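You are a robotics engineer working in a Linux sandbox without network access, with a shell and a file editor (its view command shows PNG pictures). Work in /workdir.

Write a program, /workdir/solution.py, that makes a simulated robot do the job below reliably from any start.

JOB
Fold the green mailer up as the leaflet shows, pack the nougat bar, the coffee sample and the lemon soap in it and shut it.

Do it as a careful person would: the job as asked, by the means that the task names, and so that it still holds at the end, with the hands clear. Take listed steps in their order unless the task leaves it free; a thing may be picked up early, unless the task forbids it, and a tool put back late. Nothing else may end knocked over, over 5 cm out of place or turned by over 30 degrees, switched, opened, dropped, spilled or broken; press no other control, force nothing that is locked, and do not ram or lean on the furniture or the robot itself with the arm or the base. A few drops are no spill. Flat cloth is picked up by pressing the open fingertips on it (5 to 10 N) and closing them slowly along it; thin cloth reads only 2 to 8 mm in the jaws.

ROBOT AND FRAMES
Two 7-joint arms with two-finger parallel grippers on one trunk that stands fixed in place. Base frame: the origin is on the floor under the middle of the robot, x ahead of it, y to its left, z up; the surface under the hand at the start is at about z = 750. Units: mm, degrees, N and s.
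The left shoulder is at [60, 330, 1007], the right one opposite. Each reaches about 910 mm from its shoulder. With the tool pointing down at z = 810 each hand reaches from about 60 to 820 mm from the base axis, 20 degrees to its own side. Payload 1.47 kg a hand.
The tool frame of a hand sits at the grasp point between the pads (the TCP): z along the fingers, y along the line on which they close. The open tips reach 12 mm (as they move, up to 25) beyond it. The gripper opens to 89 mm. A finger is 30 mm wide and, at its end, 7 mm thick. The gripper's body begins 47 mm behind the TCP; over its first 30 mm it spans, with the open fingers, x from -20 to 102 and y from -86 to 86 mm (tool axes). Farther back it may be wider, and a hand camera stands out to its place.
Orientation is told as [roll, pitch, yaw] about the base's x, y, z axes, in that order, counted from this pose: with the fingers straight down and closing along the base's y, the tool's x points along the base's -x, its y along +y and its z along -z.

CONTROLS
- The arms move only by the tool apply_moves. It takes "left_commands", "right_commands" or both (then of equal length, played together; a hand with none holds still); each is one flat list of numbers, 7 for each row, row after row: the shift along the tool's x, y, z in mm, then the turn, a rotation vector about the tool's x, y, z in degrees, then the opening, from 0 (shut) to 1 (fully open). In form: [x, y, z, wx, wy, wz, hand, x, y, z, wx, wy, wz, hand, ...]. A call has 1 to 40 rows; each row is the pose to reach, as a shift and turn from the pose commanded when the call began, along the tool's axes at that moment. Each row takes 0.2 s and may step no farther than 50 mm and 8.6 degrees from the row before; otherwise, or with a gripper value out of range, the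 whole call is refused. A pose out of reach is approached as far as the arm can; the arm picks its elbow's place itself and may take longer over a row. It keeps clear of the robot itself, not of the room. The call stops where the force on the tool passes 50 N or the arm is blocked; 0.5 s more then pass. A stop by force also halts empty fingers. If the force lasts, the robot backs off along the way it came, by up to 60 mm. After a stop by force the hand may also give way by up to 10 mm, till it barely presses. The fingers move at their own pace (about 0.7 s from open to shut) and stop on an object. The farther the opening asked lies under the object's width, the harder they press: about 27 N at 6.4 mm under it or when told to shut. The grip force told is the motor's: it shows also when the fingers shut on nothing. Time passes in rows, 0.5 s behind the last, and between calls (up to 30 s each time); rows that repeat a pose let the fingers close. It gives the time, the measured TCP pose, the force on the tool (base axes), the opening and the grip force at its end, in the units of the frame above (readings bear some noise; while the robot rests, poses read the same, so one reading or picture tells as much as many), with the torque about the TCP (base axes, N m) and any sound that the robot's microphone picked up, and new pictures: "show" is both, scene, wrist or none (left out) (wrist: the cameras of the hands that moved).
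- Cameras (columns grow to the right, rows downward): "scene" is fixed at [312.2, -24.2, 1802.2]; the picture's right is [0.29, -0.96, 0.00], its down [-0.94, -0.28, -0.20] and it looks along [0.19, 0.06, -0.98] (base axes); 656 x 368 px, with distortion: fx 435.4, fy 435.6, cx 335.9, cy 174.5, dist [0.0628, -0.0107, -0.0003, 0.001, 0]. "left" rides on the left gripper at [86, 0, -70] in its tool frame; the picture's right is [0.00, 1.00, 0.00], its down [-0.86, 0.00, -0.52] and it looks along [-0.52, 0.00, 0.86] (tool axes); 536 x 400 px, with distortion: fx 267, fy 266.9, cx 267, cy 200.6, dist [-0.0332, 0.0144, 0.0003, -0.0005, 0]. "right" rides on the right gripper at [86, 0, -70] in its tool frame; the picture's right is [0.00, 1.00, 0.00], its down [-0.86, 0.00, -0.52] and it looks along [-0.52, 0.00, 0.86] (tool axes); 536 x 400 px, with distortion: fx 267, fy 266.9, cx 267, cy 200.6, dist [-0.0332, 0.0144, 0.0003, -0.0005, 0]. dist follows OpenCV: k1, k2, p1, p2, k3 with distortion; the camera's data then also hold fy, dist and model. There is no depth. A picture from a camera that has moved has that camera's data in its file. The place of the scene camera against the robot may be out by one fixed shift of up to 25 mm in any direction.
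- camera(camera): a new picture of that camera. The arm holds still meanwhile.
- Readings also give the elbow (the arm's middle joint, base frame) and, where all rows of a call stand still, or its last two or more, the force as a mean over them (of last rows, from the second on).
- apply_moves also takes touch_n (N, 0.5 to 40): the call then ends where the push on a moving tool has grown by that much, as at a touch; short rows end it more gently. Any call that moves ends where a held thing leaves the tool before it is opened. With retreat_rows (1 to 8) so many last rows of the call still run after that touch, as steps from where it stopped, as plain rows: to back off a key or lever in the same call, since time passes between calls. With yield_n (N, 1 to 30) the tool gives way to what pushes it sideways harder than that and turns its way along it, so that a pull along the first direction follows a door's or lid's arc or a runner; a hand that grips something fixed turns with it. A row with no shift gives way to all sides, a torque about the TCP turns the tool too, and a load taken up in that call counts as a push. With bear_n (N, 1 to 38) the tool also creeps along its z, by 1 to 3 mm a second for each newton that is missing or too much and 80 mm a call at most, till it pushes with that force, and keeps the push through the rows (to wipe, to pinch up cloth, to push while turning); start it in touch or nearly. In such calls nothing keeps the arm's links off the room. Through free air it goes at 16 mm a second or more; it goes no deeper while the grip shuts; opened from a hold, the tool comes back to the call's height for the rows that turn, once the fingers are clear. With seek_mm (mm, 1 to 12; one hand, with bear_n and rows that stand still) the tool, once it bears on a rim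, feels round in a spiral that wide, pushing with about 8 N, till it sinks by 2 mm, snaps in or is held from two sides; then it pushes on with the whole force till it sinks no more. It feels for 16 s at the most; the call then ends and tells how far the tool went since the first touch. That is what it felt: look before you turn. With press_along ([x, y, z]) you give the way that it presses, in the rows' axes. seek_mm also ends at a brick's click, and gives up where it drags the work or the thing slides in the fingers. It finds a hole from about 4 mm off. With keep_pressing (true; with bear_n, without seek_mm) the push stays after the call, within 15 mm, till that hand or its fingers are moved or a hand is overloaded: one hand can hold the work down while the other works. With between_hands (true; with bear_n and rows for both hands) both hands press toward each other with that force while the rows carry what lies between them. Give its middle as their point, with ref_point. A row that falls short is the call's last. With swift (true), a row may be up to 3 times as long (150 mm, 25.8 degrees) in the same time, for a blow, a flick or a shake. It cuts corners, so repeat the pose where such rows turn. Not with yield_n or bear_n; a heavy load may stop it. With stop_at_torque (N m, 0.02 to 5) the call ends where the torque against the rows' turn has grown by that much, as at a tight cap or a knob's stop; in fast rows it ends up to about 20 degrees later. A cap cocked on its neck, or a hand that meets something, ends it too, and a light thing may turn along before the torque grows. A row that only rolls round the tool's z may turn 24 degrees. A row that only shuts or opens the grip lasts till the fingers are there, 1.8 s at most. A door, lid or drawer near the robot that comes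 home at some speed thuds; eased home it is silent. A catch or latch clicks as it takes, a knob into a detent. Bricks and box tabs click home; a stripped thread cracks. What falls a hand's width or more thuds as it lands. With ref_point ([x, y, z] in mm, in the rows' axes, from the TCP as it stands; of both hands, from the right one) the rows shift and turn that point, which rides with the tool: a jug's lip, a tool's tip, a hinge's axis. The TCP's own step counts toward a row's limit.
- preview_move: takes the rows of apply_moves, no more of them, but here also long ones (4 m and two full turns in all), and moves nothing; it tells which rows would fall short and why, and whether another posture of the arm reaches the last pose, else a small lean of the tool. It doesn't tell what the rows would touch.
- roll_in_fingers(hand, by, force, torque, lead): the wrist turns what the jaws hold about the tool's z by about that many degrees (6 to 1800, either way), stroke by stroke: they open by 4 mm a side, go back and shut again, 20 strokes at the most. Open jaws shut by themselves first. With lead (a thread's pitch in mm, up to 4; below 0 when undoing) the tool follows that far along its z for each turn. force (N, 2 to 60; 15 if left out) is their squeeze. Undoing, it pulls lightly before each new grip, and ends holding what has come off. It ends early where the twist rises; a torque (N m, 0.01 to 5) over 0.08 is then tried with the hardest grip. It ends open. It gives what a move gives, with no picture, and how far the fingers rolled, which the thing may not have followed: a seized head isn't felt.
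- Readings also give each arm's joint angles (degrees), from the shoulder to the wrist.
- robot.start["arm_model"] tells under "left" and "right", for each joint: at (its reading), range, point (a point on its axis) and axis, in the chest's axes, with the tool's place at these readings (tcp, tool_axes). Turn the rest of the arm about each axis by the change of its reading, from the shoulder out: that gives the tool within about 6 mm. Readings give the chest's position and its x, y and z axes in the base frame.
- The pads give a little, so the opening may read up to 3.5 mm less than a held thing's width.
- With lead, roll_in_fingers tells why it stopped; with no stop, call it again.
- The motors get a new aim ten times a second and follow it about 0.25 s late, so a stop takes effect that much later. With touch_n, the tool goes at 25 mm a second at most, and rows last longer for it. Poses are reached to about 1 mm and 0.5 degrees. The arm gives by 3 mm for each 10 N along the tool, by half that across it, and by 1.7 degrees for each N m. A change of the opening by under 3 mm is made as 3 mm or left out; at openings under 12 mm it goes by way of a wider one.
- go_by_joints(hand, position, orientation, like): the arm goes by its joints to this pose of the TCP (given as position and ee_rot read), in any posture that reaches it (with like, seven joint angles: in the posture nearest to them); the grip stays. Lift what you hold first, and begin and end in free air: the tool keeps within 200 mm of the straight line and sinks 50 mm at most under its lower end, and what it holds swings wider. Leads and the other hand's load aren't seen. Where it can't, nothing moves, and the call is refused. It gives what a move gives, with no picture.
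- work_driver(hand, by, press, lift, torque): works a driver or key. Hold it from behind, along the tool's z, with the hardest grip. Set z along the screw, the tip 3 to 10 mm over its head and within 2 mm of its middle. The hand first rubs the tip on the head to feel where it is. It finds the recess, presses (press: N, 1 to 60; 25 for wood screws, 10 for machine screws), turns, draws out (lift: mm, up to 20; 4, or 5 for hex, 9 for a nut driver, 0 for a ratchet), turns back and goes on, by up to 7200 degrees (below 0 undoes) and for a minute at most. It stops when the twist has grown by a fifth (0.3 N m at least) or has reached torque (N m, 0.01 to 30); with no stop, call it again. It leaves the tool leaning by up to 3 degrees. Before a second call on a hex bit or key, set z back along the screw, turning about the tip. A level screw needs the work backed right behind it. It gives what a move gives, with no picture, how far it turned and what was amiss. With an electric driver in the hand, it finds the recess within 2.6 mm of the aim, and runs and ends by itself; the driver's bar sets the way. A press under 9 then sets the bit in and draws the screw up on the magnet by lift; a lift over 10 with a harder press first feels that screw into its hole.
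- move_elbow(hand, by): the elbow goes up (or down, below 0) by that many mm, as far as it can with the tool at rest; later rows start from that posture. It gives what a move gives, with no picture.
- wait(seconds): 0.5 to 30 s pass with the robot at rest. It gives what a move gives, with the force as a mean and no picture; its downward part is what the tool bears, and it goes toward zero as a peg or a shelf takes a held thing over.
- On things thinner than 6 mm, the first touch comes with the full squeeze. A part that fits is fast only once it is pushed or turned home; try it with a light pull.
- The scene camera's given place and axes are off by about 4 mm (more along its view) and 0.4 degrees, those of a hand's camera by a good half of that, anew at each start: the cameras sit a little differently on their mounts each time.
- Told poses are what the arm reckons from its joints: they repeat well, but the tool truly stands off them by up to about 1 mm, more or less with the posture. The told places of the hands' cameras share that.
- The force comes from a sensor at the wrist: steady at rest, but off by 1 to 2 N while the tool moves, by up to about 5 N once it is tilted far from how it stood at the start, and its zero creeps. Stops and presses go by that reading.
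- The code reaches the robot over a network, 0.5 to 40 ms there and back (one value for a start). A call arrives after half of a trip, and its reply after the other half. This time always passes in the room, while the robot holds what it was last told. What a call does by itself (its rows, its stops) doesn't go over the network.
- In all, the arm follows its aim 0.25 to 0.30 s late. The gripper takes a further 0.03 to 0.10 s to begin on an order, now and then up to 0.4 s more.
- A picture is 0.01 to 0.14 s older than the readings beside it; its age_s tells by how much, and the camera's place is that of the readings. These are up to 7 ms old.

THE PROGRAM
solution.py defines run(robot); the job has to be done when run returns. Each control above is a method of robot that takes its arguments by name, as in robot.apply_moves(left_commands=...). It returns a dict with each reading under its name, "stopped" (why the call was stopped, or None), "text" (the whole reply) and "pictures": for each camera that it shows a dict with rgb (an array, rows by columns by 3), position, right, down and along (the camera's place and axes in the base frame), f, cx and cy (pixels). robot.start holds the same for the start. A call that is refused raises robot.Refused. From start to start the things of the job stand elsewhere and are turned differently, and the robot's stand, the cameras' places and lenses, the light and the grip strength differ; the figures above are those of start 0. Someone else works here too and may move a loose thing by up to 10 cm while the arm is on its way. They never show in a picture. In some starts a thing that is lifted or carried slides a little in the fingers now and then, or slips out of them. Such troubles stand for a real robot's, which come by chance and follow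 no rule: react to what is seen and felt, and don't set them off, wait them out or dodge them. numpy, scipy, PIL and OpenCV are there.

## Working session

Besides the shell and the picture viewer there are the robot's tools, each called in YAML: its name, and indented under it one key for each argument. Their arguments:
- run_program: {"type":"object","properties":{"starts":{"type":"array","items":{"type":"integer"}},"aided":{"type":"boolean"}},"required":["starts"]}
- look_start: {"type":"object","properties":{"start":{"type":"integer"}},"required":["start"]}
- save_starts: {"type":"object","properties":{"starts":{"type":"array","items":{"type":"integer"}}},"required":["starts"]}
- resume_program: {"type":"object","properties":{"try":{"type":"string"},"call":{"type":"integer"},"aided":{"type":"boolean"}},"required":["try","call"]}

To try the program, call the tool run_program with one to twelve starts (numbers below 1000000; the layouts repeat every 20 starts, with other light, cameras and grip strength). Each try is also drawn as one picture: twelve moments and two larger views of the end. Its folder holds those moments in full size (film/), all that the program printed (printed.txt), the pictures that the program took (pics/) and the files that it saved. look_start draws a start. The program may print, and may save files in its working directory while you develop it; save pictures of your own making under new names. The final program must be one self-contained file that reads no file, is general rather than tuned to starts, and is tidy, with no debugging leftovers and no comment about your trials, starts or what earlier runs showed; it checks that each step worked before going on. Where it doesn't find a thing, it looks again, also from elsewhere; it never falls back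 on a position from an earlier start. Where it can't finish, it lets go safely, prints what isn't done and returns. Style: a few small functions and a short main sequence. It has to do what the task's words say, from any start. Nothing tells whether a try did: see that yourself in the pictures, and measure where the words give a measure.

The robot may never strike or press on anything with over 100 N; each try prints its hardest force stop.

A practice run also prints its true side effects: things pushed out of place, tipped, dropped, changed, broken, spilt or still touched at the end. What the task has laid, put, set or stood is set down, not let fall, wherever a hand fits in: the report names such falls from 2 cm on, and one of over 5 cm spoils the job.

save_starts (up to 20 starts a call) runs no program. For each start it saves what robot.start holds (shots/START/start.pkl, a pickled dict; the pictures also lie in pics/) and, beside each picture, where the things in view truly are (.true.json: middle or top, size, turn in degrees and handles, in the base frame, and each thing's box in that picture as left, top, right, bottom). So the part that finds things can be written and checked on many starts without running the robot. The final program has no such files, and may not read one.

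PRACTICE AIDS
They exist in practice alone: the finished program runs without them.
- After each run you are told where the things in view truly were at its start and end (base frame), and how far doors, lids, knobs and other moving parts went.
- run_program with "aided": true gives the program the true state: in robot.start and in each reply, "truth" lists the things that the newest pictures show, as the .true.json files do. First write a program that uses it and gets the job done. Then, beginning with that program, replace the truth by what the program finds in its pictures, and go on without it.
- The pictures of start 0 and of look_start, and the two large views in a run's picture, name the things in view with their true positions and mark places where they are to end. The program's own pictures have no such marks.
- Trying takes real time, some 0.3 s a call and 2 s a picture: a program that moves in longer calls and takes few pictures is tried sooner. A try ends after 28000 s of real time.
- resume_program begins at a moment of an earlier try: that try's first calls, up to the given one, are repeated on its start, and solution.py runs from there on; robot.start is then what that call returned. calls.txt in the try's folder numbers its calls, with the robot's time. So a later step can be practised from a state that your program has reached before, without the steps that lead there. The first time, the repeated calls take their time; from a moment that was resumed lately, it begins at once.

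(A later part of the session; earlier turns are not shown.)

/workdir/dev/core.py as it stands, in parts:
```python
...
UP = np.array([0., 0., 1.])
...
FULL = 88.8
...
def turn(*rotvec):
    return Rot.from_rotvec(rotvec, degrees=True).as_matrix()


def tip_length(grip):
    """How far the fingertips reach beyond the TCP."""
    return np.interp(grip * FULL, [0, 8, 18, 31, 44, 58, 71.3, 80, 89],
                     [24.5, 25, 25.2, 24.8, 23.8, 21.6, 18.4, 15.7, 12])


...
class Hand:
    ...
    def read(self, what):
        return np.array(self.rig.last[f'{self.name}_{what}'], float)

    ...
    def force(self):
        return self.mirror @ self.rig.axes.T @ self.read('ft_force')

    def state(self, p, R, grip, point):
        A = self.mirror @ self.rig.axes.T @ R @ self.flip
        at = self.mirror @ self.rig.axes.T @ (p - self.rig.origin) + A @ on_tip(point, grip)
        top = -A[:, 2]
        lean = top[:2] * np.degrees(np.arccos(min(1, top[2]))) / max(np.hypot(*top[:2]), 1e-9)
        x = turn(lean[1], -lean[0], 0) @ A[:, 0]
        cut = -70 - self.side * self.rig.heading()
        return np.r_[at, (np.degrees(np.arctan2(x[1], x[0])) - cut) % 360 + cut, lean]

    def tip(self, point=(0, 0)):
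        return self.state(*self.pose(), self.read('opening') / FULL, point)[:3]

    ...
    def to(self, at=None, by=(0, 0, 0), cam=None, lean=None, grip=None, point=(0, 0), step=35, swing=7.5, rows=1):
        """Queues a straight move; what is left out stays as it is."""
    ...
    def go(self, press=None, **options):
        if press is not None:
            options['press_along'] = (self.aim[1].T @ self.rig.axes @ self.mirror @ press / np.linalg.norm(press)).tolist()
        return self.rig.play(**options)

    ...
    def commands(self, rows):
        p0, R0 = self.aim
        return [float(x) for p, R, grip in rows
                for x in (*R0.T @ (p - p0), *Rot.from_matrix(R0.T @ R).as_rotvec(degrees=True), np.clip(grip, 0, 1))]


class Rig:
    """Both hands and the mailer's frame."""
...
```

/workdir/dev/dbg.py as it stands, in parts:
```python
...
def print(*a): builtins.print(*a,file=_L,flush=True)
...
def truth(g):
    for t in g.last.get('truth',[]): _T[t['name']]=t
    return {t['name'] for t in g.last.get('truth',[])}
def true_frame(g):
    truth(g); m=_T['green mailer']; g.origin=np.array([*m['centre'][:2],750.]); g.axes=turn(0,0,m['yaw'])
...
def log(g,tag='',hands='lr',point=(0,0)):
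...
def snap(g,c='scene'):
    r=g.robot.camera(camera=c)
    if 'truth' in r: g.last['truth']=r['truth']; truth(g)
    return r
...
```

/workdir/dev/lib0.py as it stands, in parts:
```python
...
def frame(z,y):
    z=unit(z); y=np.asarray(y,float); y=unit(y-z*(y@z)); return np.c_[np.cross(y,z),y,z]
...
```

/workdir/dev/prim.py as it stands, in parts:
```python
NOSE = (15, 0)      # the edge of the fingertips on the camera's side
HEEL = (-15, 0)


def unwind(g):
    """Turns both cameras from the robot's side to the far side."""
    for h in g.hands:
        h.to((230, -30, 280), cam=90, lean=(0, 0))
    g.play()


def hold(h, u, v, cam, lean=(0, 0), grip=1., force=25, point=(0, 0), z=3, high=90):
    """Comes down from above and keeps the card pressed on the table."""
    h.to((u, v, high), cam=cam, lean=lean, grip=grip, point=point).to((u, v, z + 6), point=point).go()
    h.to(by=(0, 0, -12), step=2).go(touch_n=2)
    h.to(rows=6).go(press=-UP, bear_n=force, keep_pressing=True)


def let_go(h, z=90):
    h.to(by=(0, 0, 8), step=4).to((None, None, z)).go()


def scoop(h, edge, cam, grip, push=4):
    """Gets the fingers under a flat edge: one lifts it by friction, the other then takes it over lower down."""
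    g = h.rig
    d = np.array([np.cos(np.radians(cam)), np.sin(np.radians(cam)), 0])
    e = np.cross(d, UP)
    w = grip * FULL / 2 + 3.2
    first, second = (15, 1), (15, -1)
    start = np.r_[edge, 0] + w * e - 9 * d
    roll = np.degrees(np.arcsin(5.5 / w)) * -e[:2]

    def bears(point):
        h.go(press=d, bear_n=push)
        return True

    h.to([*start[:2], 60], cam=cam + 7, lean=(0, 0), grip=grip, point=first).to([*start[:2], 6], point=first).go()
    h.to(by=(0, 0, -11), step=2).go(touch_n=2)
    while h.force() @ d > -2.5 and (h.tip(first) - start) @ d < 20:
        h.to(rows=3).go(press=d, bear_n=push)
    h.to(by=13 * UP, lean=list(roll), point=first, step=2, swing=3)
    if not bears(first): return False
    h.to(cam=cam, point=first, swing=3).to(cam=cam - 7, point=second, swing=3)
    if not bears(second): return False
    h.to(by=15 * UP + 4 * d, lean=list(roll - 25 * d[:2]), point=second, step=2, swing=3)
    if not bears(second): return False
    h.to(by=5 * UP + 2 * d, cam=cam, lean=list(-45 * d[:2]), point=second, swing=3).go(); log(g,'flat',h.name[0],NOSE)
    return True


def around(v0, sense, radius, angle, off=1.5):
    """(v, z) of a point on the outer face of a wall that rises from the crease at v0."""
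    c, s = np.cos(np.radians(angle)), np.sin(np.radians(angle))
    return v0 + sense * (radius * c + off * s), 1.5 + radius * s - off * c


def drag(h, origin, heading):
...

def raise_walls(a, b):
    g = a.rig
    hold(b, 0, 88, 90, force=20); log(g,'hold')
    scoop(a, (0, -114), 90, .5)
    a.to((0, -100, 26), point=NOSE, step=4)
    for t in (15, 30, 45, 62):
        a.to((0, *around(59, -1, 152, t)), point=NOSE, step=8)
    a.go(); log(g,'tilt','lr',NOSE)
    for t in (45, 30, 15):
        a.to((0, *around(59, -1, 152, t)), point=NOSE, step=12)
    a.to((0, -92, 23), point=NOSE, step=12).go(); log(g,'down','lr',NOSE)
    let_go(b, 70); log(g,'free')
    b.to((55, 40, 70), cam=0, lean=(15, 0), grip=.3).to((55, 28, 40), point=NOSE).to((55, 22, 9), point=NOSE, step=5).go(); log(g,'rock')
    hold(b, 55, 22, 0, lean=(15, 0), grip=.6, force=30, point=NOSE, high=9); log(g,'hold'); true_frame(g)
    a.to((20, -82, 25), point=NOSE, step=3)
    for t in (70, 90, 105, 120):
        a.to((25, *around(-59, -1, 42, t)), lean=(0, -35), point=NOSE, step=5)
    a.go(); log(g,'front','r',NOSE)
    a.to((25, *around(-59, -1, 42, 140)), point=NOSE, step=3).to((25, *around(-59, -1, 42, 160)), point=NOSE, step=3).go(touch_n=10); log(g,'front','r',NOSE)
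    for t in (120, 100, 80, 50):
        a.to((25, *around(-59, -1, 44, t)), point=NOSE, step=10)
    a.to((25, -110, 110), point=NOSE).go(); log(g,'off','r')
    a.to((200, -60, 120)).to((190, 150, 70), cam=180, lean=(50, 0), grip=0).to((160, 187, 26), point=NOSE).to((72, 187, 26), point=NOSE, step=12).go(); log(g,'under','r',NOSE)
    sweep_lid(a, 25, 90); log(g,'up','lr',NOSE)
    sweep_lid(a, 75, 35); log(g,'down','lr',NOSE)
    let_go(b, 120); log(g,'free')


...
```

View /workdir/v/a.png

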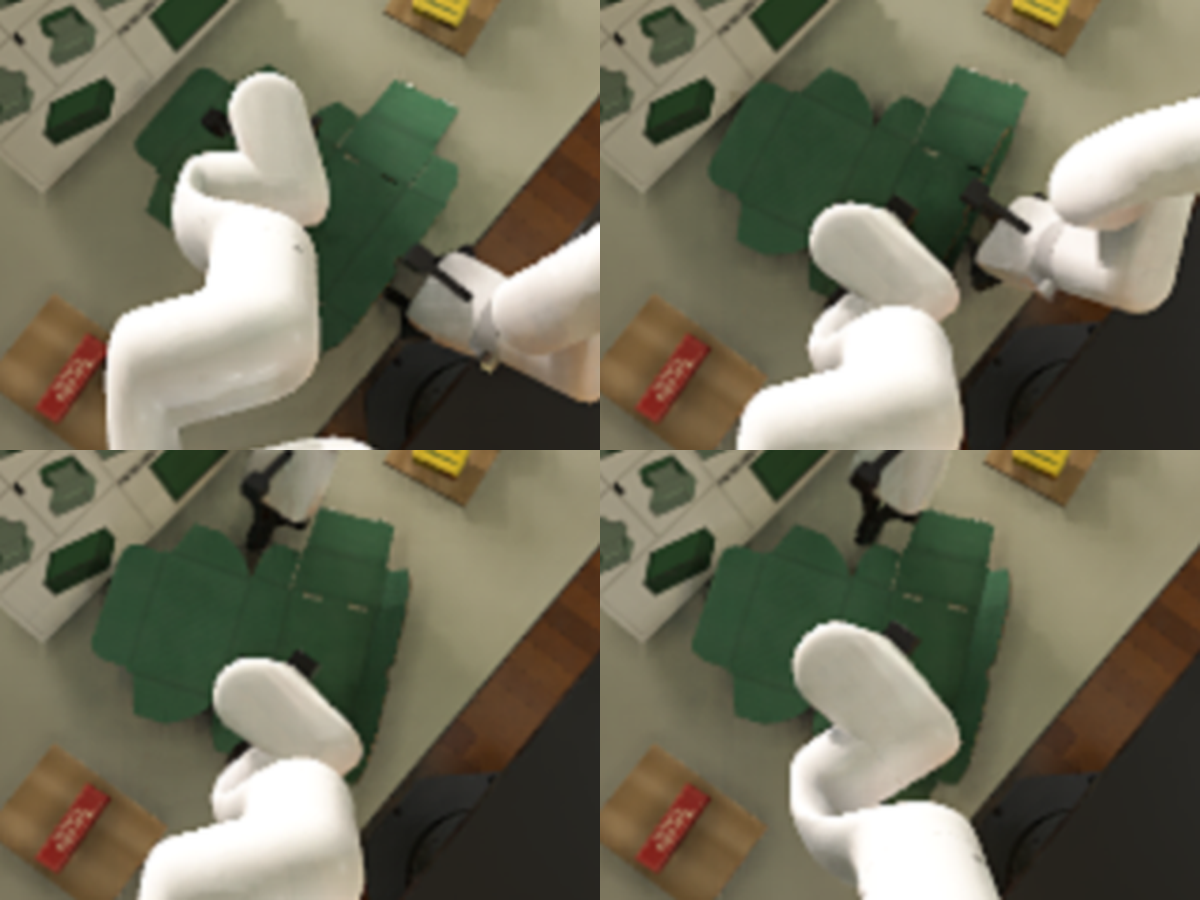

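```bash
cd /workdir
cat dev/mock.py | head -60; cat dev/ik.py | head -50; cat > dev/e7.py <<'E'
def pv(g,h,name,at,cam,lean,grip=0,point=(0,0)):
    h.to(at,cam=cam,lean=lean,grip=grip,point=point,step=60,swing=12)
    rows,h.rows=h.rows,[]
    r=g.robot.preview_move(**{h.name+'_commands':h.commands(rows)})
    print(name,h.name[0],at,cam,lean,len(rows),'|',r['text'].replace('\n',' ')[:170])
def run(robot):
    g=Rig(robot); L,R=g.hands
    unwind(g)
    L.to((330,100,280)).go()
    g.origin=np.array([0,0,750.])
    for x in(200,240,280,320):
        pv(g,R,'ramp',(0,x,25),90,(0,-45),.5)
        pv(g,R,'ramp',(0,x,25),90,(0,-30),.5)
    pv(g,R,'ramp',(0,260,25),120,(22,-39),.5)
    pv(g,R,'ramp',(0,260,25),60,(-22,-39),.5)
    for x in(480,520,560,600):
        pv(g,R,'back',(0,x,5),90,(0,28),1)
    for x in(420,560):
        pv(g,R,'side',(75,x,150),180,(88,0),.5)
    pv(g,R,'h270',(0,350,5),270,(0,-25),1)
    pv(g,R,'h270',(0,350,5),270,(0,0),1)
    print(robot.start['arm_model']['right'])
E
dev/B prim e7
```

```text
"""python3 dev/mock.py [start]: dry run of solution.py: hand-hand gap, table and reach warnings"""
import sys,pickle,os,json,glob
sys.path.insert(0,'/workdir/dev')
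import numpy as np
from scipy.spatial.transform import Rotation as Rot
import ik
os.chdir('/tmp'); S={}; exec(open('/workdir/solution.py').read(),S)
D=np.diag([-1.,1,-1])
class Mock:
    Refused=Exception
    def __init__(s,n):
        s.start=pickle.load(open(f'/workdir/shots/{n}/start.pkl','rb')); s.r=dict(s.start); s.n=0
        T={}
        for f in glob.glob(f'/workdir/shots/{n}/pics/*.true.json'):
            t=json.load(open(f))
            for x in (t if isinstance(t,list) else t['things']): T[x['name']]=x
        s.r['truth']=s.start['truth']=list(T.values()); s.r['text']=''; s.r['stopped']=None
        s.P={h:[np.array(s.r[h+'_position']),Rot.from_euler('xyz',s.r[h+'_ee_rot'],degrees=True).as_matrix()@D,1.] for h in('left','right')}
        s.q={h:s.r[h+'_joint angles'] for h in s.P}
    def apply_moves(s,**k):
        C={h:np.reshape(k[h+'_commands'],(-1,7)) for h in s.P if h+'_commands' in k}; P0={h:list(s.P[h]) for h in C}; s.n+=1
        W={'gap':99,'table':99,'reach':0}
        for h in C:
            d=np.diff(np.vstack([np.zeros(7),C[h]]),axis=0); Q=Rot.from_rotvec(np.vstack([np.zeros(3),C[h][:,3:6]]),degrees=True)
            if np.linalg.norm(d[:,:3],axis=1).max()>50 or np.degrees((Q[:-1].inv()*Q[1:]).magnitude()).max()>8.6: print('REFUSED',s.n)
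        n=len(C[list(C)[0]])
        for i in range(n):
            for h in C:
                p,R,_=P0[h]; c=C[h][i]; s.P[h]=[p+R@c[:3],R@Rot.from_rotvec(c[3:6],degrees=True).as_matrix(),c[6]]
                if i%2==0 or i==n-1:
                    s.q[h],e,_=ik.ik(h,*s.P[h][:2],s.q[h],n=15); W['reach']=max(W['reach'],e)
                    c=S['cloud'](*s.P[h]); far=(c-s.P[h][0])@s.P[h][1][:,2]<-15; W['table']=min(W['table'],c[far,2].min()-750)
            if i%2==0 or i==n-1: W['gap']=min(W['gap'],S['gap'](s.P['left'],s.P['right']))
        for h in C:
            s.r[h+'_position']=s.P[h][0].tolist(); s.r[h+'_ee_rot']=Rot.from_matrix(s.P[h][1]@D).as_euler('xyz',degrees=True).tolist(); s.r[h+'_opening']=s.P[h][2]*88.8
        if W['gap']<15 or W['table']<6 or W['reach']>2:
            f=sys._getframe(1)
            while f.f_code.co_name in('play','go','_play2'): f=f.f_back
            print(s.n,f.f_code.co_name,open('/workdir/solution.py').read().split('\n')[f.f_lineno-1].strip()[:70],{k:round(v) for k,v in W.items()})
        s.r['stopped']='stopped in row 1: touch' if 'touch_n' in k else None
        for h in C: s.r[h+'_ft_force']=(-k['bear_n']*(P0[h][1]@k.get('press_along',[0,0,1]))).tolist() if 'bear_n' in k else [0,0,0]
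        return dict(s.r)
    def camera(s,camera): return {'pictures':s.start['pictures']}
    def wait(s,seconds): return dict(s.r)
for n in sys.argv[1:] or [19]:
    m=Mock(n); S['run'](m); print('start',n,'calls',m.n)
import pickle,numpy as np
from scipy.spatial.transform import Rotation as Rot
from scipy.optimize import least_squares
AM=pickle.load(open('/workdir/shots/0/start.pkl','rb'))['arm_model']
def rodr(a,t):
    K=np.array([[0,-a[2],a[1]],[a[2],0,-a[0]],[-a[1],a[0],0]]); return np.eye(3)+np.sin(t)*K+(1-np.cos(t))*K@K
def fk(h,q):
    m=AM[h]; R=np.eye(3); t=np.zeros(3); pts=[]; ax=[]
    for a,p,q0,qi in zip(m['axis'],m['point'],m['at'],q):
        a=np.array(a)/np.linalg.norm(a); p=np.array(p); pts.append(R@p+t); ax.append(R@a)
        Q=rodr(a,np.radians(qi-q0)); t=t+R@(p-Q@p); R=R@Q
    z=np.array([0,0,1007.])
    return R@m['tcp']+t+z,R@np.array(m['tool_axes']).T,np.array(pts)+z,np.array(ax)
def ik(h,p,R,q0,pref=None,n=60):
    q=np.array(q0,float); lo,hi=np.array(AM[h]['range']).T
    for i in range(n):
        P,Q,pts,ax=fk(h,q)
        e=np.r_[(p-P)/300,Rot.from_matrix(R@Q.T).as_rotvec()]
        if np.linalg.norm(e)<1e-4: break
        J=np.vstack([np.cross(ax,P-pts).T/300,ax.T]); w=np.ones(7)
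        for _ in range(3):
            Jw=J*w; d=w*(Jw.T@np.linalg.solve(Jw@Jw.T+1e-4*np.eye(6),e*min(1,.3/np.linalg.norm(e))))
            bad=((q+np.degrees(d)<lo)|(q+np.degrees(d)>hi))&(w>0)
            if not bad.any(): break
            w[bad]=0
        q=np.clip(q+np.degrees(d),lo,hi)
    return q,np.linalg.norm(e)*300,pts
def follow(h,p,R,q):
    P,Q,_,_=fk(h,q); rv=Rot.from_matrix(R@Q.T).as_rotvec(); n=int(max(np.linalg.norm(p-P)/40,np.linalg.norm(rv)/.15))+1
    for k in range(1,n+1): q,e,pts=ik(h,P+(p-P)*k/n,Rot.from_rotvec(rv*k/n).as_matrix()@Q,q)
    return q,e,pts
```

run_program:
  starts: [19]

```text
start 19: the program ran to its end; ended at 7 s after 20 calls; force stops 0; side effects: none; picture: runs/025_start19/film.png
truly, at the start (base frame, mm): green mailer middle [435.0, 9.0, 751.0], turned -84.0 degrees; nougat bar middle [524.0, 352.0, 767.0], turned 99.0 degrees; green mailer inside top [439.0, 10.0, 753.0], turned -84.0 degrees; coffee sample middle [514.0, -423.0, 767.0], turned 5.0 degrees; lemon soap middle [499.0, -332.0, 767.0], turned 14.0 degrees; green mailer left outer wall middle [421.0, 131.0, 751.0], turned to -0.0 degrees (shut 90.0, open 0.0); green mailer left back ear middle [508.0, 134.0, 751.0], turned to 0.0 degrees (shut 90.0, open 0.0); green mailer left wall top middle [418.0, 163.0, 751.0], turned to 0.0 degrees (shut 90.0, open 0.0); green mailer left inner wall middle [414.0, 195.0, 751.0], turned to 0.0 degrees (shut 90.0, open 0.0); green mailer back wall middle [522.0, 19.0, 751.0], turned to -0.0 degrees (shut 90.0, open 0.0); green mailer left front ear middle [336.0, 115.0, 751.0], turned to -0.0 degrees (shut 90.0, open 0.0); green mailer front wall middle [348.0, 0.0, 751.0], turned to 0.0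 degrees (shut 90.0, open 0.0); green mailer left lid wing middle [598.0, 131.0, 751.0], turned to 0.0 degrees (shut 90.0, open 0.0); green mailer lid middle [608.0, 28.0, 751.0], turned to -0.0 degrees (shut 90.0, open 0.0); green mailer right inner wall middle [455.0, -176.0, 751.0], turned to 0.0 degrees (shut 90.0, open 0.0); green mailer right outer wall middle [448.0, -112.0, 751.0], turned to -0.0 degrees (shut 90.0, open 0.0)
truly, at the end (base frame, mm): green mailer middle [435.0, 9.0, 751.0], turned -84.0 degrees; nougat bar middle [524.0, 352.0, 767.0], turned 99.0 degrees; green mailer inside top [439.0, 10.0, 753.0], turned -84.0 degrees; coffee sample middle [514.0, -423.0, 767.0], turned 5.0 degrees; lemon soap middle [499.0, -332.0, 767.0], turned 14.0 degrees; left sample board middle [524.0, 352.0, 754.0], turned 96.0 degrees; green mailer right inner wall middle [455.0, -176.0, 751.0], turned to 0.0 degrees (shut 90.0, open 0.0); green mailer right wall top middle [452.0, -144.0, 751.0], turned to 0.0 degrees (shut 90.0, open 0.0); green mailer right outer wall middle [448.0, -112.0, 751.0], turned to -0.0 degrees (shut 90.0, open 0.0); green mailer right front ear middle [361.0, -115.0, 751.0], turned to -0.0 degrees (shut 90.0, open 0.0); right sample board middle [507.0, -379.0, 754.0], turned 9.0 degrees; green mailer right back ear middle [534.0, -96.0, 751.0], turned to 0.0 degrees (shut 90.0, open 0.0); green mailer left inner wall middle [414.0, 195.0, 751.0], turned to 0.0 degrees (shut 90.0, open 0.0); green mailer left back ear middle [508.0, 134.0, 751.0], turned to 0.0 degrees (shut 90.0, open 0.0); green mailer left lid wing middle [598.0, 131.0, 751.0], turned to 0.0 degrees (shut 90.0, open 0.0); green mailer left wall top middle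 [418.0, 163.0, 751.0], turned to 0.0 degrees (shut 90.0, open 0.0)
truly, parts that move: green mailer left outer wall turns from 90 (shut) to 0 (open) degrees: -0 at the start, -0 to -0 on the way, -0 at the end; green mailer left back ear turns from 90 (shut) to 0 (open) degrees: 0 at the start, 0 to 0 on the way, 0 at the end; green mailer left wall top turns from 90 (shut) to 0 (open) degrees: 0 at the start, 0 to 0 on the way, 0 at the end; green mailer left inner wall turns from 90 (shut) to 0 (open) degrees: 0 at the start, 0 to 0 on the way, 0 at the end; green mailer back wall turns from 90 (shut) to 0 (open) degrees: -0 at the start, -0 to -0 on the way, -0 at the end; green mailer left front ear turns from 90 (shut) to 0 (open) degrees: -0 at the start, -0 to -0 on the way, -0 at the end; green mailer front wall turns from 90 (shut) to 0 (open) degrees: 0 at the start, 0 to 0 on the way, 0 at the end; green mailer left lid wing turns from 90 (shut) to 0 (open) degrees: 0 at the start, 0 to 0 on the way, 0 at the end
```

```bash
cd /workdir && dev/L 900
```

```text
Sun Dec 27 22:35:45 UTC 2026
/workdir/runs/025_start19
ramp r (0, 200, 25) 90 (0, -45) 7 | every row is in reach
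ramp r (0, 200, 25) 90 (0, -30) 7 | every row is in reach
ramp r (0, 240, 25) 90 (0, -45) 7 | every row is in reach
ramp r (0, 240, 25) 90 (0, -30) 7 | every row is in reach
ramp r (0, 280, 25) 90 (0, -45) 7 | every row is in reach
ramp r (0, 280, 25) 90 (0, -30) 7 | every row is in reach
ramp r (0, 320, 25) 90 (0, -45) 6 | every row is in reach
ramp r (0, 320, 25) 90 (0, -30) 6 | every row is in reach
ramp r (0, 260, 25) 120 (22, -39) 7 | every row is in reach
ramp r (0, 260, 25) 60 (-22, -39) 7 | every row is in reach
back r (0, 480, 5) 90 (0, 28) 7 | every row is in reach
back r (0, 520, 5) 90 (0, 28) 7 | every row is in reach
back r (0, 560, 5) 90 (0, 28) 7 | every row is in reach
back r (0, 600, 5) 90 (0, 28) 7 | right hand would fall short: row 7 (row 7: the arm is stretched; short by 24.0 mm and 2.0 degrees; no clear posture reaches the last pose from here; it does with the tool
side r (75, 420, 150) 180 (88, 0) 11 | every row is in reach
side r (75, 560, 150) 180 (88, 0) 11 | every row is in reach
h270 r (0, 350, 5) 270 (0, -25) 16 | right hand would fall short: row 16 (row 16: the arm would meet the robot's body; short by 1.0 mm and 12.0 degrees; another posture of the arm reaches the last pose)
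h270 r (0, 350, 5) 270 (0, 0) 15 | right hand would fall short: row 15 (row 15: the arm would meet the robot's body; short by 0.0 mm and 5.0 degrees; another posture of the arm reaches the last pose)
{'at': [84.18, -51.86, -50.71, 126.13, -37.56, 92.23, -134.56], 'range': [[-175.0, 175.0], [-116.0, 118.0], [-175.0, 175.0], [-3.0, 181.0], [-175.0, 175.0], [-95.0, 178.0], [-175.0, 175.0]], 'point': [[60.0, -330.0, 0.0], [60.0, -330.0, 0.0], [36.6, -559.3, 180.9], [79.1, -543.0, 207.1], [351.2, -333.8, 281.6], [351.2, -333.8, 281.6], [404.5, -279.7, 184.6]], 'axis': [[0.0, 0.0, 1.0], [-0.9949, 0.1013, 0.0], [-0.0797, -0.7825, 0.6175], [-0.5816, 0.5396, 0.6087], [0.7009, 0.7122, 0.0383], [-0.7127, 0.7014, -0.0005], [-0.0001, -0.0008, -1.0]], 'slides': [False, False, False, False, False, False, False], 'tcp': [404.5, -279.8, 34.8], 'tool_axes': [[-1.0, -0.0003, 0.0001], [-0.0003, 1.0, -0.0008], [-0.0001, -0.0008, -1.0]]}
```

```bash
cd /workdir && python3 - <<'E'
import re
s=open('dev/core.py').read()
s=s.replace('''def tip_length(grip):''','''def attitude(A):
    """Heading of the camera side and lean of the top, for tool axes in a hand's own frame."""
    top = -A[:, 2]
    lean = top[:2] * np.degrees(np.arccos(min(1, top[2]))) / max(np.hypot(*top[:2]), 1e-9)
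    x = turn(lean[1], -lean[0], 0) @ A[:, 0]
    return np.degrees(np.arctan2(x[1], x[0])), lean


def tilted(cam, *turns):
    """The cam and lean of a tool that points down and is then turned by each rotation vector in order."""
    A = turn(0, 0, cam) @ np.diag([1., -1., -1.])
    for rotvec in turns:
        A = turn(*rotvec) @ A
    heading, lean = attitude(A)
    return dict(cam=cam + (heading - cam + 180) % 360 - 180, lean=list(lean))


def tip_length(grip):''')
s=s.replace('''        top = -A[:, 2]
        lean = top[:2] * np.degrees(np.arccos(min(1, top[2]))) / max(np.hypot(*top[:2]), 1e-9)
        x = turn(lean[1], -lean[0], 0) @ A[:, 0]
        cut = -70 - self.side * self.rig.heading()
        return np.r_[at, (np.degrees(np.arctan2(x[1], x[0])) - cut) % 360 + cut, lean]''','''        cam, lean = attitude(A)
        cut = -70 - self.side * self.rig.heading()
        return np.r_[at, (cam - cut) % 360 + cut, lean]''')
open('dev/core.py','w').write(s)
s=open('dev/prim.py').read()
s=s[:s.index('def raise_walls')]
s+='''def crease_back(a, b):
    """Lifts the base against the held back wall, then lays it down again onto the waiting fingers."""
    g = a.rig
    hold(b, 0, 106, 90, lean=(0, 12), force=20, point=NOSE); log(g,'hold')
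    scoop(a, (0, -114), 90, .5)
    a.to((0, -100, 26), point=NOSE, step=4)
    for t in (15, 30, 45, 60, 72, 85):
        a.to((0, *around(59, -1, 150, t)), point=NOSE, step=10)
    a.go(); log(g,'tilt','lr',NOSE)
    for t in (70, 50, 30):
        a.to((0, *around(59, -1, 150, t)), point=NOSE, step=20)
    a.to((55, -100, 23), grip=.3, point=NOSE, step=20).go(); log(g,'down','lr',NOSE)
    let_go(b, 70); log(g,'free')
    b.to((35, *around(59, -1, 62, 60, -3)), lean=(0, 0), grip=.8, point=HEEL)
    for t in (45, 30, 15):
        b.to((35, *around(59, -1, 62, t, -2)), point=HEEL, step=6)
    b.go(); log(g,'rock')
    b.to((35, -3, 0), point=HEEL, step=3).go(touch_n=10); log(g,'rock')
    b.to(rows=6).go(press=-UP, bear_n=30, keep_pressing=True); log(g,'hold')


def raise_front(a):
    g = a.rig
    a.to((58, -82, 25), point=NOSE, step=3)
    for t in (70, 90, 105, 120):
        a.to((62, *around(-59, -1, 42, t)), lean=(8, -40), point=NOSE, step=5)
    a.go(); log(g,'front','r',NOSE)
    a.to((62, *around(-59, -1, 42, 135)), point=NOSE, step=3).to((62, *around(-59, -1, 42, 150)), point=NOSE, step=3).go(touch_n=8); log(g,'front','lr',NOSE)
    for t in (120, 100, 80, 50):
        a.to((62, *around(-59, -1, 44, t)), point=NOSE, step=10)
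    a.to((62, -115, 110), point=NOSE).go(); log(g,'off','r')


def raise_back(a):
    g = a.rig
    def at(t): return 68, *around(59, 1, 76, t, 1.5 + 6.5 * np.sin(np.radians(t)) + 15 * abs(np.cos(np.radians(t))))
    a.to((210, -60, 130), cam=180, lean=(30, 0), grip=0).to((190, 135, 70), lean=(65, 0)).to((150, *at(35)[1:])).to(at(35), step=15).go(); log(g,'under','r')
    for ts in((50,70,90),(105,120),(130,),(140,)):
        for t in ts:
            a.to(at(t), step=8)
        a.go(); log(g,'up','r')
    for t in (120, 100, 80, 55):
        a.to(at(t), step=15)
    a.to(by=(100, 0, 10)).go(); log(g,'off','r')


def fold_ear(h, sense, end=143):
    g = h.rig
    def at(t): return 90 + 42 * np.cos(np.radians(t)), sense * (72 - 42 * np.sin(np.radians(t))), 25
    h.to((175, sense * 105, 90), cam=180, lean=(30, 0), grip=0).to((175, sense * 105, 25)).to(at(-40)).go()
    for t in np.linspace(-20, end, 9):
        h.to(at(t), step=6)
    h.go(); log(g,'ear',h.name[0])
    for t in np.linspace(end, 45, 5):
        h.to(at(t), step=10)
    h.to((175, sense * 30, 70)).go(); log(g,'off',h.name[0])


def on_flap(outer, inner, radius):
    """(u, z) on the outer face of the inner wall, for the outer wall's angle and the bend of its top."""
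    def along(t): return np.array([np.cos(np.radians(t)), np.sin(np.radians(t))])
    return (93.2, 1.5) + 58.2 * along(outer) + 6.6 * along(outer + inner / 2) + radius * along(outer + inner) + 1.5 * along(outer + inner - 90)


def raise_side(h):
    g = h.rig
    scoop(h, (211, 0), 180, .5)
    for outer, inner in ((14, 0), (30, 8), (50, 20), (70, 32), (88, 47)):
        u, z = on_flap(outer, inner, 38)
        h.to((u, 0, z), point=NOSE, step=8)
    h.go(); log(g,'side',h.name[0],NOSE)
    h.to((150, 0, 110), point=NOSE, step=15).to((200, 0, 100), point=NOSE).go(); log(g,'off',h.name[0],NOSE)


def close_side(h):
    g = h.rig
    for i, (outer, inner, lean, width) in enumerate(((35, 10, 54, 40), (50, 20, 54, 55), (70, 32, 54, 62), (88, 50, 54, 62), (92, 70, 45, 60), (92, 90, 33, 57),
                                      (92, 112, 18, 51), (92, 135, 5, 39), (91, 158, 0, 25))):
        u, z = on_flap(outer, inner, 42 if inner < 130 else 38)
        h.to((u - 3.2 * np.cos(np.radians(lean)), 0, z + 3.2 * np.sin(np.radians(lean))), grip=width / FULL, point=(0, INNER), step=35 if i == 0 else 6, **tilted(90, (25, 0, 0), (0, lean, 0)))
        if i in (0,3,5,6,7,8): h.go(); log(g,f'{outer},{inner}',h.name[0],(0,INNER))
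    h.to((89.9, 0, 25), grip=8 / FULL, rows=5).to(grip=0, rows=3).go(); log(g,'pinch',h.name[0]); print(g.last['text'][:400])


INNER = -1
'''
open('dev/prim.py','w').write(s)
E
cat > dev/e6.py <<'E'
def run(robot):
    g=Rig(robot); L,R=g.hands
    truth(g)
    if robot.start['clock']<1:
        unwind(g); true_frame(g)
        drag(L,np.array([410.,0,750]),0); true_frame(g)
    true_frame(g); crease_back(R,L); true_frame(g)
    raise_front(R)
    let_go(L,130); L.to((185,0,130),cam=0,lean=(15,0))
    hold(L,185,0,0,lean=(15,0),force=30,point=NOSE); log(g,'hold'); true_frame(g)
    raise_back(R)
    fold_ear(R,1); fold_ear(R,-1)
    let_go(L,130); hold(L,55,0,0,lean=(10,0),grip=.7,point=NOSE,high=130); log(g,'hold'); true_frame(g)
    raise_side(R); close_side(R)
    snap(g,'right'); snap(g,'left')
E
dev/B prim e6; python3 dev/mock.py 19; python3 - <<'E'
exec(open('/workdir/dev/core.py').read())
k=tilted(90,(25,0,0),(0,54,0)); print(k)
A=turn(-k['lean'][1],k['lean'][0],0)@turn(0,0,k['cam'])@np.diag([1,-1,-1.]); print(A.round(2))
E
```

```text
start 19 calls 61
{'cam': np.float64(77.11048081517407), 'lean': [np.float64(50.086620378604856), np.float64(-28.86932513907264)]}
[[ 0.34  0.59 -0.73]
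 [ 0.91  0.    0.42]
 [ 0.25 -0.81 -0.53]]
```

run_program:
  starts: [19]
  aided: true

```text
start 19: the program ran to its end; ended at 160 s after 66 calls; force stops 1, the hardest at 50 N; side effects: sample box is still touched; sample box right side is still touched; sample box right inner is still touched; picture: runs/026_start19/film.png
truly, at the start (base frame, mm): green mailer middle [435.0, 9.0, 751.0], turned -84.0 degrees; nougat bar middle [524.0, 352.0, 767.0], turned 99.0 degrees; green mailer inside top [439.0, 10.0, 753.0], turned -84.0 degrees; coffee sample middle [514.0, -423.0, 767.0], turned 5.0 degrees; lemon soap middle [499.0, -332.0, 767.0], turned 14.0 degrees; green mailer left outer wall middle [421.0, 131.0, 751.0], turned to -0.0 degrees (shut 90.0, open 0.0); green mailer left back ear middle [508.0, 134.0, 751.0], turned to 0.0 degrees (shut 90.0, open 0.0); green mailer left wall top middle [418.0, 163.0, 751.0], turned to 0.0 degrees (shut 90.0, open 0.0); green mailer left inner wall middle [414.0, 195.0, 751.0], turned to 0.0 degrees (shut 90.0, open 0.0); green mailer back wall middle [522.0, 19.0, 751.0], turned to -0.0 degrees (shut 90.0, open 0.0); green mailer left front ear middle [336.0, 115.0, 751.0], turned to -0.0 degrees (shut 90.0, open 0.0); green mailer front wall middle [348.0, 0.0, 751.0], turned to 0.0 degrees (shut 90.0, open 0.0); green mailer left lid wing middle [598.0, 131.0, 751.0], turned to 0.0 degrees (shut 90.0, open 0.0); green mailer lid middle [608.0, 28.0, 751.0], turned to -0.0 degrees (shut 90.0, open 0.0); green mailer right inner wall middle [455.0, -176.0, 751.0], turned to 0.0 degrees (shut 90.0, open 0.0); green mailer right outer wall middle [448.0, -112.0, 751.0], turned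 to -0.0 degrees (shut 90.0, open 0.0)
truly, at the end (base frame, mm): green mailer middle [433.0, -14.0, 751.0], turned -83.0 degrees; nougat bar middle [524.0, 352.0, 767.0], turned 99.0 degrees; green mailer inside top [437.0, -14.0, 753.0], turned -83.0 degrees; coffee sample middle [514.0, -423.0, 767.0], turned 5.0 degrees; lemon soap middle [499.0, -332.0, 767.0], turned 14.0 degrees; green mailer right wall top middle [440.0, -73.0, 800.0], turned to 71.6 degrees (shut 90.0, open 0.0); green mailer right outer wall middle [443.0, -91.0, 776.0], turned to 122.5 degrees (shut 90.0, open 0.0); green mailer right inner wall middle [438.0, -51.0, 777.0], turned to 35.3 degrees (shut 90.0, open 0.0); green mailer right front ear middle [369.0, -89.0, 778.0], turned to 157.3 degrees (shut 90.0, open 0.0); green mailer left outer wall middle [418.0, 107.0, 752.0], turned to 0.3 degrees (shut 90.0, open 0.0); green mailer front wall middle [353.0, -24.0, 771.0], turned to 42.4 degrees (shut 90.0, open 0.0); green mailer right back ear middle [514.0, -71.0, 777.0], turned to 156.0 degrees (shut 90.0, open 0.0); green mailer left front ear middle [340.0, 91.0, 770.0], turned to -0.9 degrees (shut 90.0, open 0.0); green mailer back wall middle [514.0, -4.0, 770.0], turned to 39.6 degrees (shut 90.0, open 0.0); green mailer left back ear middle [499.0, 111.0, 769.0], turned to -0.8 degrees (shut 90.0, open 0.0); green mailer right lid wing middle [583.0, -93.0, 837.0], turned to 45.2 degrees (shut 90.0, open 0.0)
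truly, parts that move: green mailer left outer wall turns from 90 (shut) to 0 (open) degrees: -0 at the start, -0 to 2.1 on the way, 0.3 at the end; green mailer left back ear turns from 90 (shut) to 0 (open) degrees: 0 at the start, -2 to 0.1 on the way, -0.8 at the end; green mailer left wall top turns from 90 (shut) to 0 (open) degrees: 0 at the start, -0.7 to 2.5 on the way, -0.3 at the end; green mailer left inner wall turns from 90 (shut) to 0 (open) degrees: 0 at the start, 0 to 3 on the way, 0.4 at the end; green mailer back wall turns from 90 (shut) to 0 (open) degrees: -0 at the start, -0 to 128.6 on the way, 39.6 at the end; green mailer left front ear turns from 90 (shut) to 0 (open) degrees: -0 at the start, -2.5 to -0 on the way, -0.9 at the end; green mailer front wall turns from 90 (shut) to 0 (open) degrees: 0 at the start, 0 to 135.2 on the way, 42.4 at the end; green mailer left lid wing turns from 90 (shut) to 0 (open) degrees: 0 at the start, -1.1 to 0.4 on the way, -1.1 at the end
```

```bash
cd /workdir && dev/L 330
```

```text
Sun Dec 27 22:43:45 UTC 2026
/workdir/runs/026_start19
hold    12s |l -0.7 0.6 2.8 F 2.8 -2.8 12.5 |r 236.5 -40.1 280.0 F 0.1 0.1 -0.1 |  
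drag    13s |l -6.6 -22.9 2.4 F 1.0 3.0 10.1 |r 236.5 -40.0 279.9 F -0.1 0.1 -0.2 |  BOX 4 -19 1 y-2 t0 
hold    20s |l -2.3 93.3 5.2 F 3.8 -5.5 19.8 |r 233.0 -11.6 280.2 F -0.1 0.2 0.0 |  BOX 2 2 2 y0 t0 
flat    35s |r 2.2 -101.3 22.0 F -1.5 -1.1 -0.9 | bw=9 fw=3 BOX 2 5 11 y0 t9 
tilt    41s |l -3.1 110.9 2.8 F 1.6 -1.1 19.3 |r 0.0 44.1 151.5 F -0.9 -1.7 -1.1 GAP24 | bw=80 fw=4 l=2 BOX 2 56 62 y0 t82 
down    44s |l -3.1 110.8 2.6 F 1.6 -1.1 19.0 |r 54.9 -100.0 23.9 F -1.0 -0.2 0.0 | bw=33 BOX 2 14 35 y0 t34 
free    45s |l -0.4 91.9 58.4 F 0.2 0.0 0.2 |r 54.8 -110.5 13.2 F -1.0 -0.1 -0.1 | bw=32 BOX 2 13 34 y0 t33 
rock    48s |l 35.1 15.3 19.0 F -0.1 -0.0 0.3 |r 54.8 -110.5 13.2 F -1.0 -0.4 -0.1 | bw=32 BOX 2 4 13 y0 t11 
rock    50s |l 34.1 15.1 12.5 F 0.5 0.8 4.4 |r 55.5 -111.1 11.9 F -0.6 -1.4 -1.7 | bw=32 fw=5 BOX 2 5 11 y1 t9 STOP:row 7 (left hand): the force on the tool changed  
hold    52s |l 32.5 15.4 1.8 F 5.0 -6.9 29.2 |r 56.1 -111.5 11.2 F 0.7 -1.5 -4.1 | bw=32 fw=27 BOX 3 6 1 y1 t0 
front   57s |r 61.5 -40.3 41.5 F -0.7 -3.8 3.1 | bw=31 fw=110 BOX 2 5 1 y1 t0 
front   59s |l 35.0 29.3 1.7 F 4.0 -1.5 28.5 |r 61.2 -25.5 31.8 F -0.9 -4.1 1.0 | bw=31 fw=135 lfe=-2 rfe=-2 BOX 2 5 1 y1 t0 STOP:row 8 (right hand): the force on the tool changed 
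off     62s |r 62.1 -125.8 99.7 F -0.7 -0.1 -0.2 | bw=31 fw=70 BOX 2 5 1 y1 t0 
hold    72s |l 170.2 0.8 6.0 F 2.1 -9.4 29.5 |r 62.4 -125.7 99.6 F -0.8 -0.1 -0.2 | bw=31 fw=70 BOX 1 3 2 y1 t0 
under   78s |r 71.1 132.6 30.6 F 4.5 -0.9 0.7 | bw=31 fw=70? low=2 lwt=2 rbe=-3 BOX 0 1 13 y0 t5 
up      81s |r 68.3 68.5 77.6 F -1.9 3.3 -0.5 | bw=92 fw=70? liw=3 low=2 lwt=2 rbe=5 BOX -0 -2 19 y-1 t7 
up      83s |r 69.5 35.4 74.7 F -0.0 2.7 -0.2 | bw=114 fw=70? liw=2 low=2 lwt=2 BOX 2 -12 17 y-4 t6 
up      84s |r 69.3 24.9 70.7 F 0.5 3.1 0.3 | bw=121 fw=70? low=2 BOX 3 -12 12 y-4 t5 
up      85s |r 70.5 14.8 64.8 F 2.0 4.0 1.1 | bw=129 fw=70? lbe=-2 low=2 rlw=-6 BOX 2 -15 10 y-4 t4 
off     88s |r 167.2 116.2 63.9 F -0.8 -0.7 0.2 | bw=129? fw=70? BOX 2 -15 2 y-4 t0 
ear     97s |r 57.6 47.4 25.0 F 4.6 -0.9 1.4 | bw=66 fw=70? low=2 rbe=157 rlw=92 row=-2 BOX -6 5 10 y1 t4 
off     100s |r 174.4 30.9 69.2 F -0.2 -0.2 -0.1 | bw=66? fw=70? rbe=81 rlw=46 BOX -4 3 2 y1 t0 
ear     109s |r 57.0 -45.8 25.0 F 0.6 0.7 0.7 | bw=66? fw=58 rbe=81 rfe=158 rlw=46? BOX -4 4 2 y1 t0 
off     112s |r 175.7 -29.7 69.9 F -0.4 0.0 0.0 | bw=66? fw=58? rbe=81 rfe=81 rlw=46? BOX -4 4 2 y1 t0 
hold    120s |l 39.7 1.0 4.2 F 5.7 -5.1 25.0 |r 175.5 -29.7 69.7 F -0.3 0.0 -0.2 | bw=59 fw=56 rbe=81 rfe=81 rlw=46? BOX -3 4 1 y1 t0 
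flat    133s |r 205.3 1.3 22.7 F 1.0 -0.6 -0.6 | bw=59 fw=56 rbe=81 rfe=81 riw=5 rlw=46? row=9 rwt=6 
side    139s |r 66.7 0.6 93.4 F 1.3 0.2 -0.2 | bw=58 fw=56 rbe=110 rfe=109 riw=7 rlw=46 row=101 rwt=9 
off     141s |r 199.9 -0.5 99.8 F -0.9 -0.1 0.1 | bw=57 fw=56 rbe=81 rfe=81 rlw=46? row=48 
35,10   145s |r 174.3 0.2 70.8 F -1.1 -0.4 -0.1 | bw=57 fw=56 rbe=81 rfe=81 rlw=46? row=48 
88,50   150s |r 61.3 0.5 97.2 F 0.9 0.1 0.1 | bw=56 fw=57 rbe=116 rfe=116 riw=11 rlw=46? row=103 rwt=13 
92,90   152s |r 39.0 0.7 69.1 F -2.6 0.1 6.5 | bw=56 fw=56 rbe=132 rfe=132 riw=22 rlw=46? row=108 rwt=46 
92,112  153s |r 27.5 2.2 63.7 F -6.5 -11.3 31.0 GAP16 | bw=57 fw=55 rbe=135 rfe=139 riw=43 rlw=46? row=110 rwt=34 
!! close_side 367 154.0 stopped in row 1 (left hand): the force on the tool passed its limit at 50 N (the readings are from after the 
92,135  154s |r 31.9 6.0 62.2 F 1.2 1.2 3.3 GAP14 | bw=54 fw=56 rbe=145 rfe=147 riw=36 rlw=46? row=112 rwt=39 BOX -0 8 2 y1 t0 STOP:row 1 (left hand): the force on the tool passed i 
91,158  158s |r 51.7 0.0 40.7 F -13.7 2.9 27.2 GAP9 | bw=40 fw=43 rbe=156 rfe=157 riw=38 rlw=46? row=123 rwt=69 BOX 13 4 1 y0 t0 
pinch   160s |r 75.0 0.1 40.4 F -17.5 1.8 29.1 GAP13 | bw=40 fw=42 rbe=156 rfe=157 riw=35 rlw=46? row=122 rwt=72 BOX 16 3 1 y0 t0 
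clock: 160.4
```

```bash
cd /workdir
grep -n " 1[12][0-9]\.[0-9] s" runs/026_start19/calls.txt | tr '\n' ';'; python3 - <<'E'
s=open('dev/prim.py').read()
a=s.index('def scoop'); b=s.index('def around')
s=s[:a]+'''def lift_edge(h, edge, cam, grip=.5, push=4):
    """Raises a flat edge a little: one finger lifts it by friction, the other then takes it over lower down."""
    g = h.rig
    d = np.array([np.cos(np.radians(cam)), np.sin(np.radians(cam)), 0])
    e = np.cross(d, UP)
    w = grip * FULL / 2 + 3.2
    start = np.r_[edge, 0] + w * e - 9 * d
    roll = np.degrees(np.arcsin(5.5 / w)) * -e[:2]
    h.to([*start[:2], 60], cam=cam + 7, lean=(0, 0), grip=grip, point=FIRST).to([*start[:2], 6], point=FIRST).go()
    h.to(by=(0, 0, -11), step=2).go(touch_n=2)
    while h.force() @ d > -2.5 and (h.tip(FIRST) - start) @ d < 20:
        h.to(rows=3).go(press=d, bear_n=push)
    log(g,'edge',h.name[0],FIRST)
    h.to(by=13 * UP, lean=list(roll), point=FIRST, step=2, swing=3).go(press=d, bear_n=push)
    h.to(cam=cam, point=FIRST, swing=3).to(cam=cam - 7, point=SECOND, swing=3).go(press=d, bear_n=push); log(g,'second',h.name[0],SECOND)
    return d, roll


def scoop(h, edge, cam):
    d, roll = lift_edge(h, edge, cam)
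    h.to(by=15 * UP + 4 * d, lean=list(roll - 25 * d[:2]), point=SECOND, step=2, swing=3).go(press=d, bear_n=4)
    h.to(by=5 * UP + 2 * d, cam=cam, lean=list(-45 * d[:2]), point=SECOND, swing=3).go(); log(h.rig,'flat',h.name[0],NOSE)


'''+s[b:]
s=s.replace("HEEL = (-15, 0)\n","HEEL = (-15, 0)\nFIRST, SECOND = (15, 1), (15, -1)\n").replace("scoop(a, (0, -114), 90, .5)","scoop(a, (0, -114), 90)")
a=s.index('def raise_side')
s=s[:a]+'''def crease_side(h):
    g = h.rig
    lift_edge(h, (213, 0), 180)
    h.to(by=(-4, 0, 8), lean=(0, 0), point=SECOND, step=2, swing=3).go(); log(g,'buckle',h.name[0],SECOND)
    for ts in ((30,),(45,60),(75,90),(110,125),(140,)):
        for t in ts:
            u, z = on_flap(0, t, 56) - (0, 11) if t <= 90 else on_flap(0, t, 45)
            h.to((u, 0 if t > 30 else None, z), cam=180, point=NOSE if t > 30 else SECOND, step=4, swing=3)
        h.go(); log(g,f'fold{t}',h.name[0],NOSE)
    for t in (110, 80, 50):
        u, z = on_flap(0, t, 45)
        h.to((u, 0, z), point=NOSE, step=10)
    h.to((215, 0, 80), point=NOSE).go(); log(g,'off',h.name[0],NOSE)


def close_side(h):
    g = h.rig
    for i, (outer, inner, lean, width) in enumerate(((0, 45, 35, 25), (5, 68, 40, 25), (20, 75, 50, 40), (40, 80, 54, 62), (60, 82, 54, 62), (78, 85, 45, 59), (90, 90, 33, 57),
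                                      (90, 112, 18, 50), (90, 135, 5, 38), (90, 158, 0, 24))):
        u, z = on_flap(outer, inner, 42 if inner < 130 else 38)
        if i==0: h.to((u+10,0,90),grip=width / FULL, point=(0, INNER), **tilted(90, (25, 0, 0), (0, lean, 0)))
        h.to((u - 3.2 * np.cos(np.radians(lean)), 0, z + 3.2 * np.sin(np.radians(lean))), grip=width / FULL, point=(0, INNER), step=35 if i == 0 else 6, **tilted(90, (25, 0, 0), (0, lean, 0)))
        if i not in (1,2):
            why=h.go(touch_n=20 if i>5 else None) if i>5 else h.go(); log(g,f'{outer},{inner}',h.name[0],(0,INNER))
            if why: snap(g,'left'); snap(g,'right'); return
    h.to((89.9, 0, 25), grip=8 / FULL, rows=5).to(grip=0, rows=3).go(); log(g,'pinch',h.name[0]); print(g.last['text'][-300:])


INNER = -1
'''
open('dev/prim.py','w').write(s)
E
cat > dev/e7.py <<'E'
def run(robot):
    g=Rig(robot); L,R=g.hands
    true_frame(g); log(g,'start')
    crease_side(R); close_side(R)
    snap(g,'right'); snap(g,'left')
E
dev/B prim e7; python3 dev/mock.py 19
```

```text
43:43 111.9 s apply_moves;44:44 113.2 s apply_moves;45:45 114.6 s apply_moves;46:46 116.8 s apply_moves;47:47 118.3 s apply_moves;48:48 120.0 s apply_moves;49:49 122.1 s apply_moves;50:50 123.7 s apply_moves;51:51 124.9 s apply_moves;52:52 126.8 s apply_moves;53:53 128.6 s apply_moves;start 19 calls 17
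```

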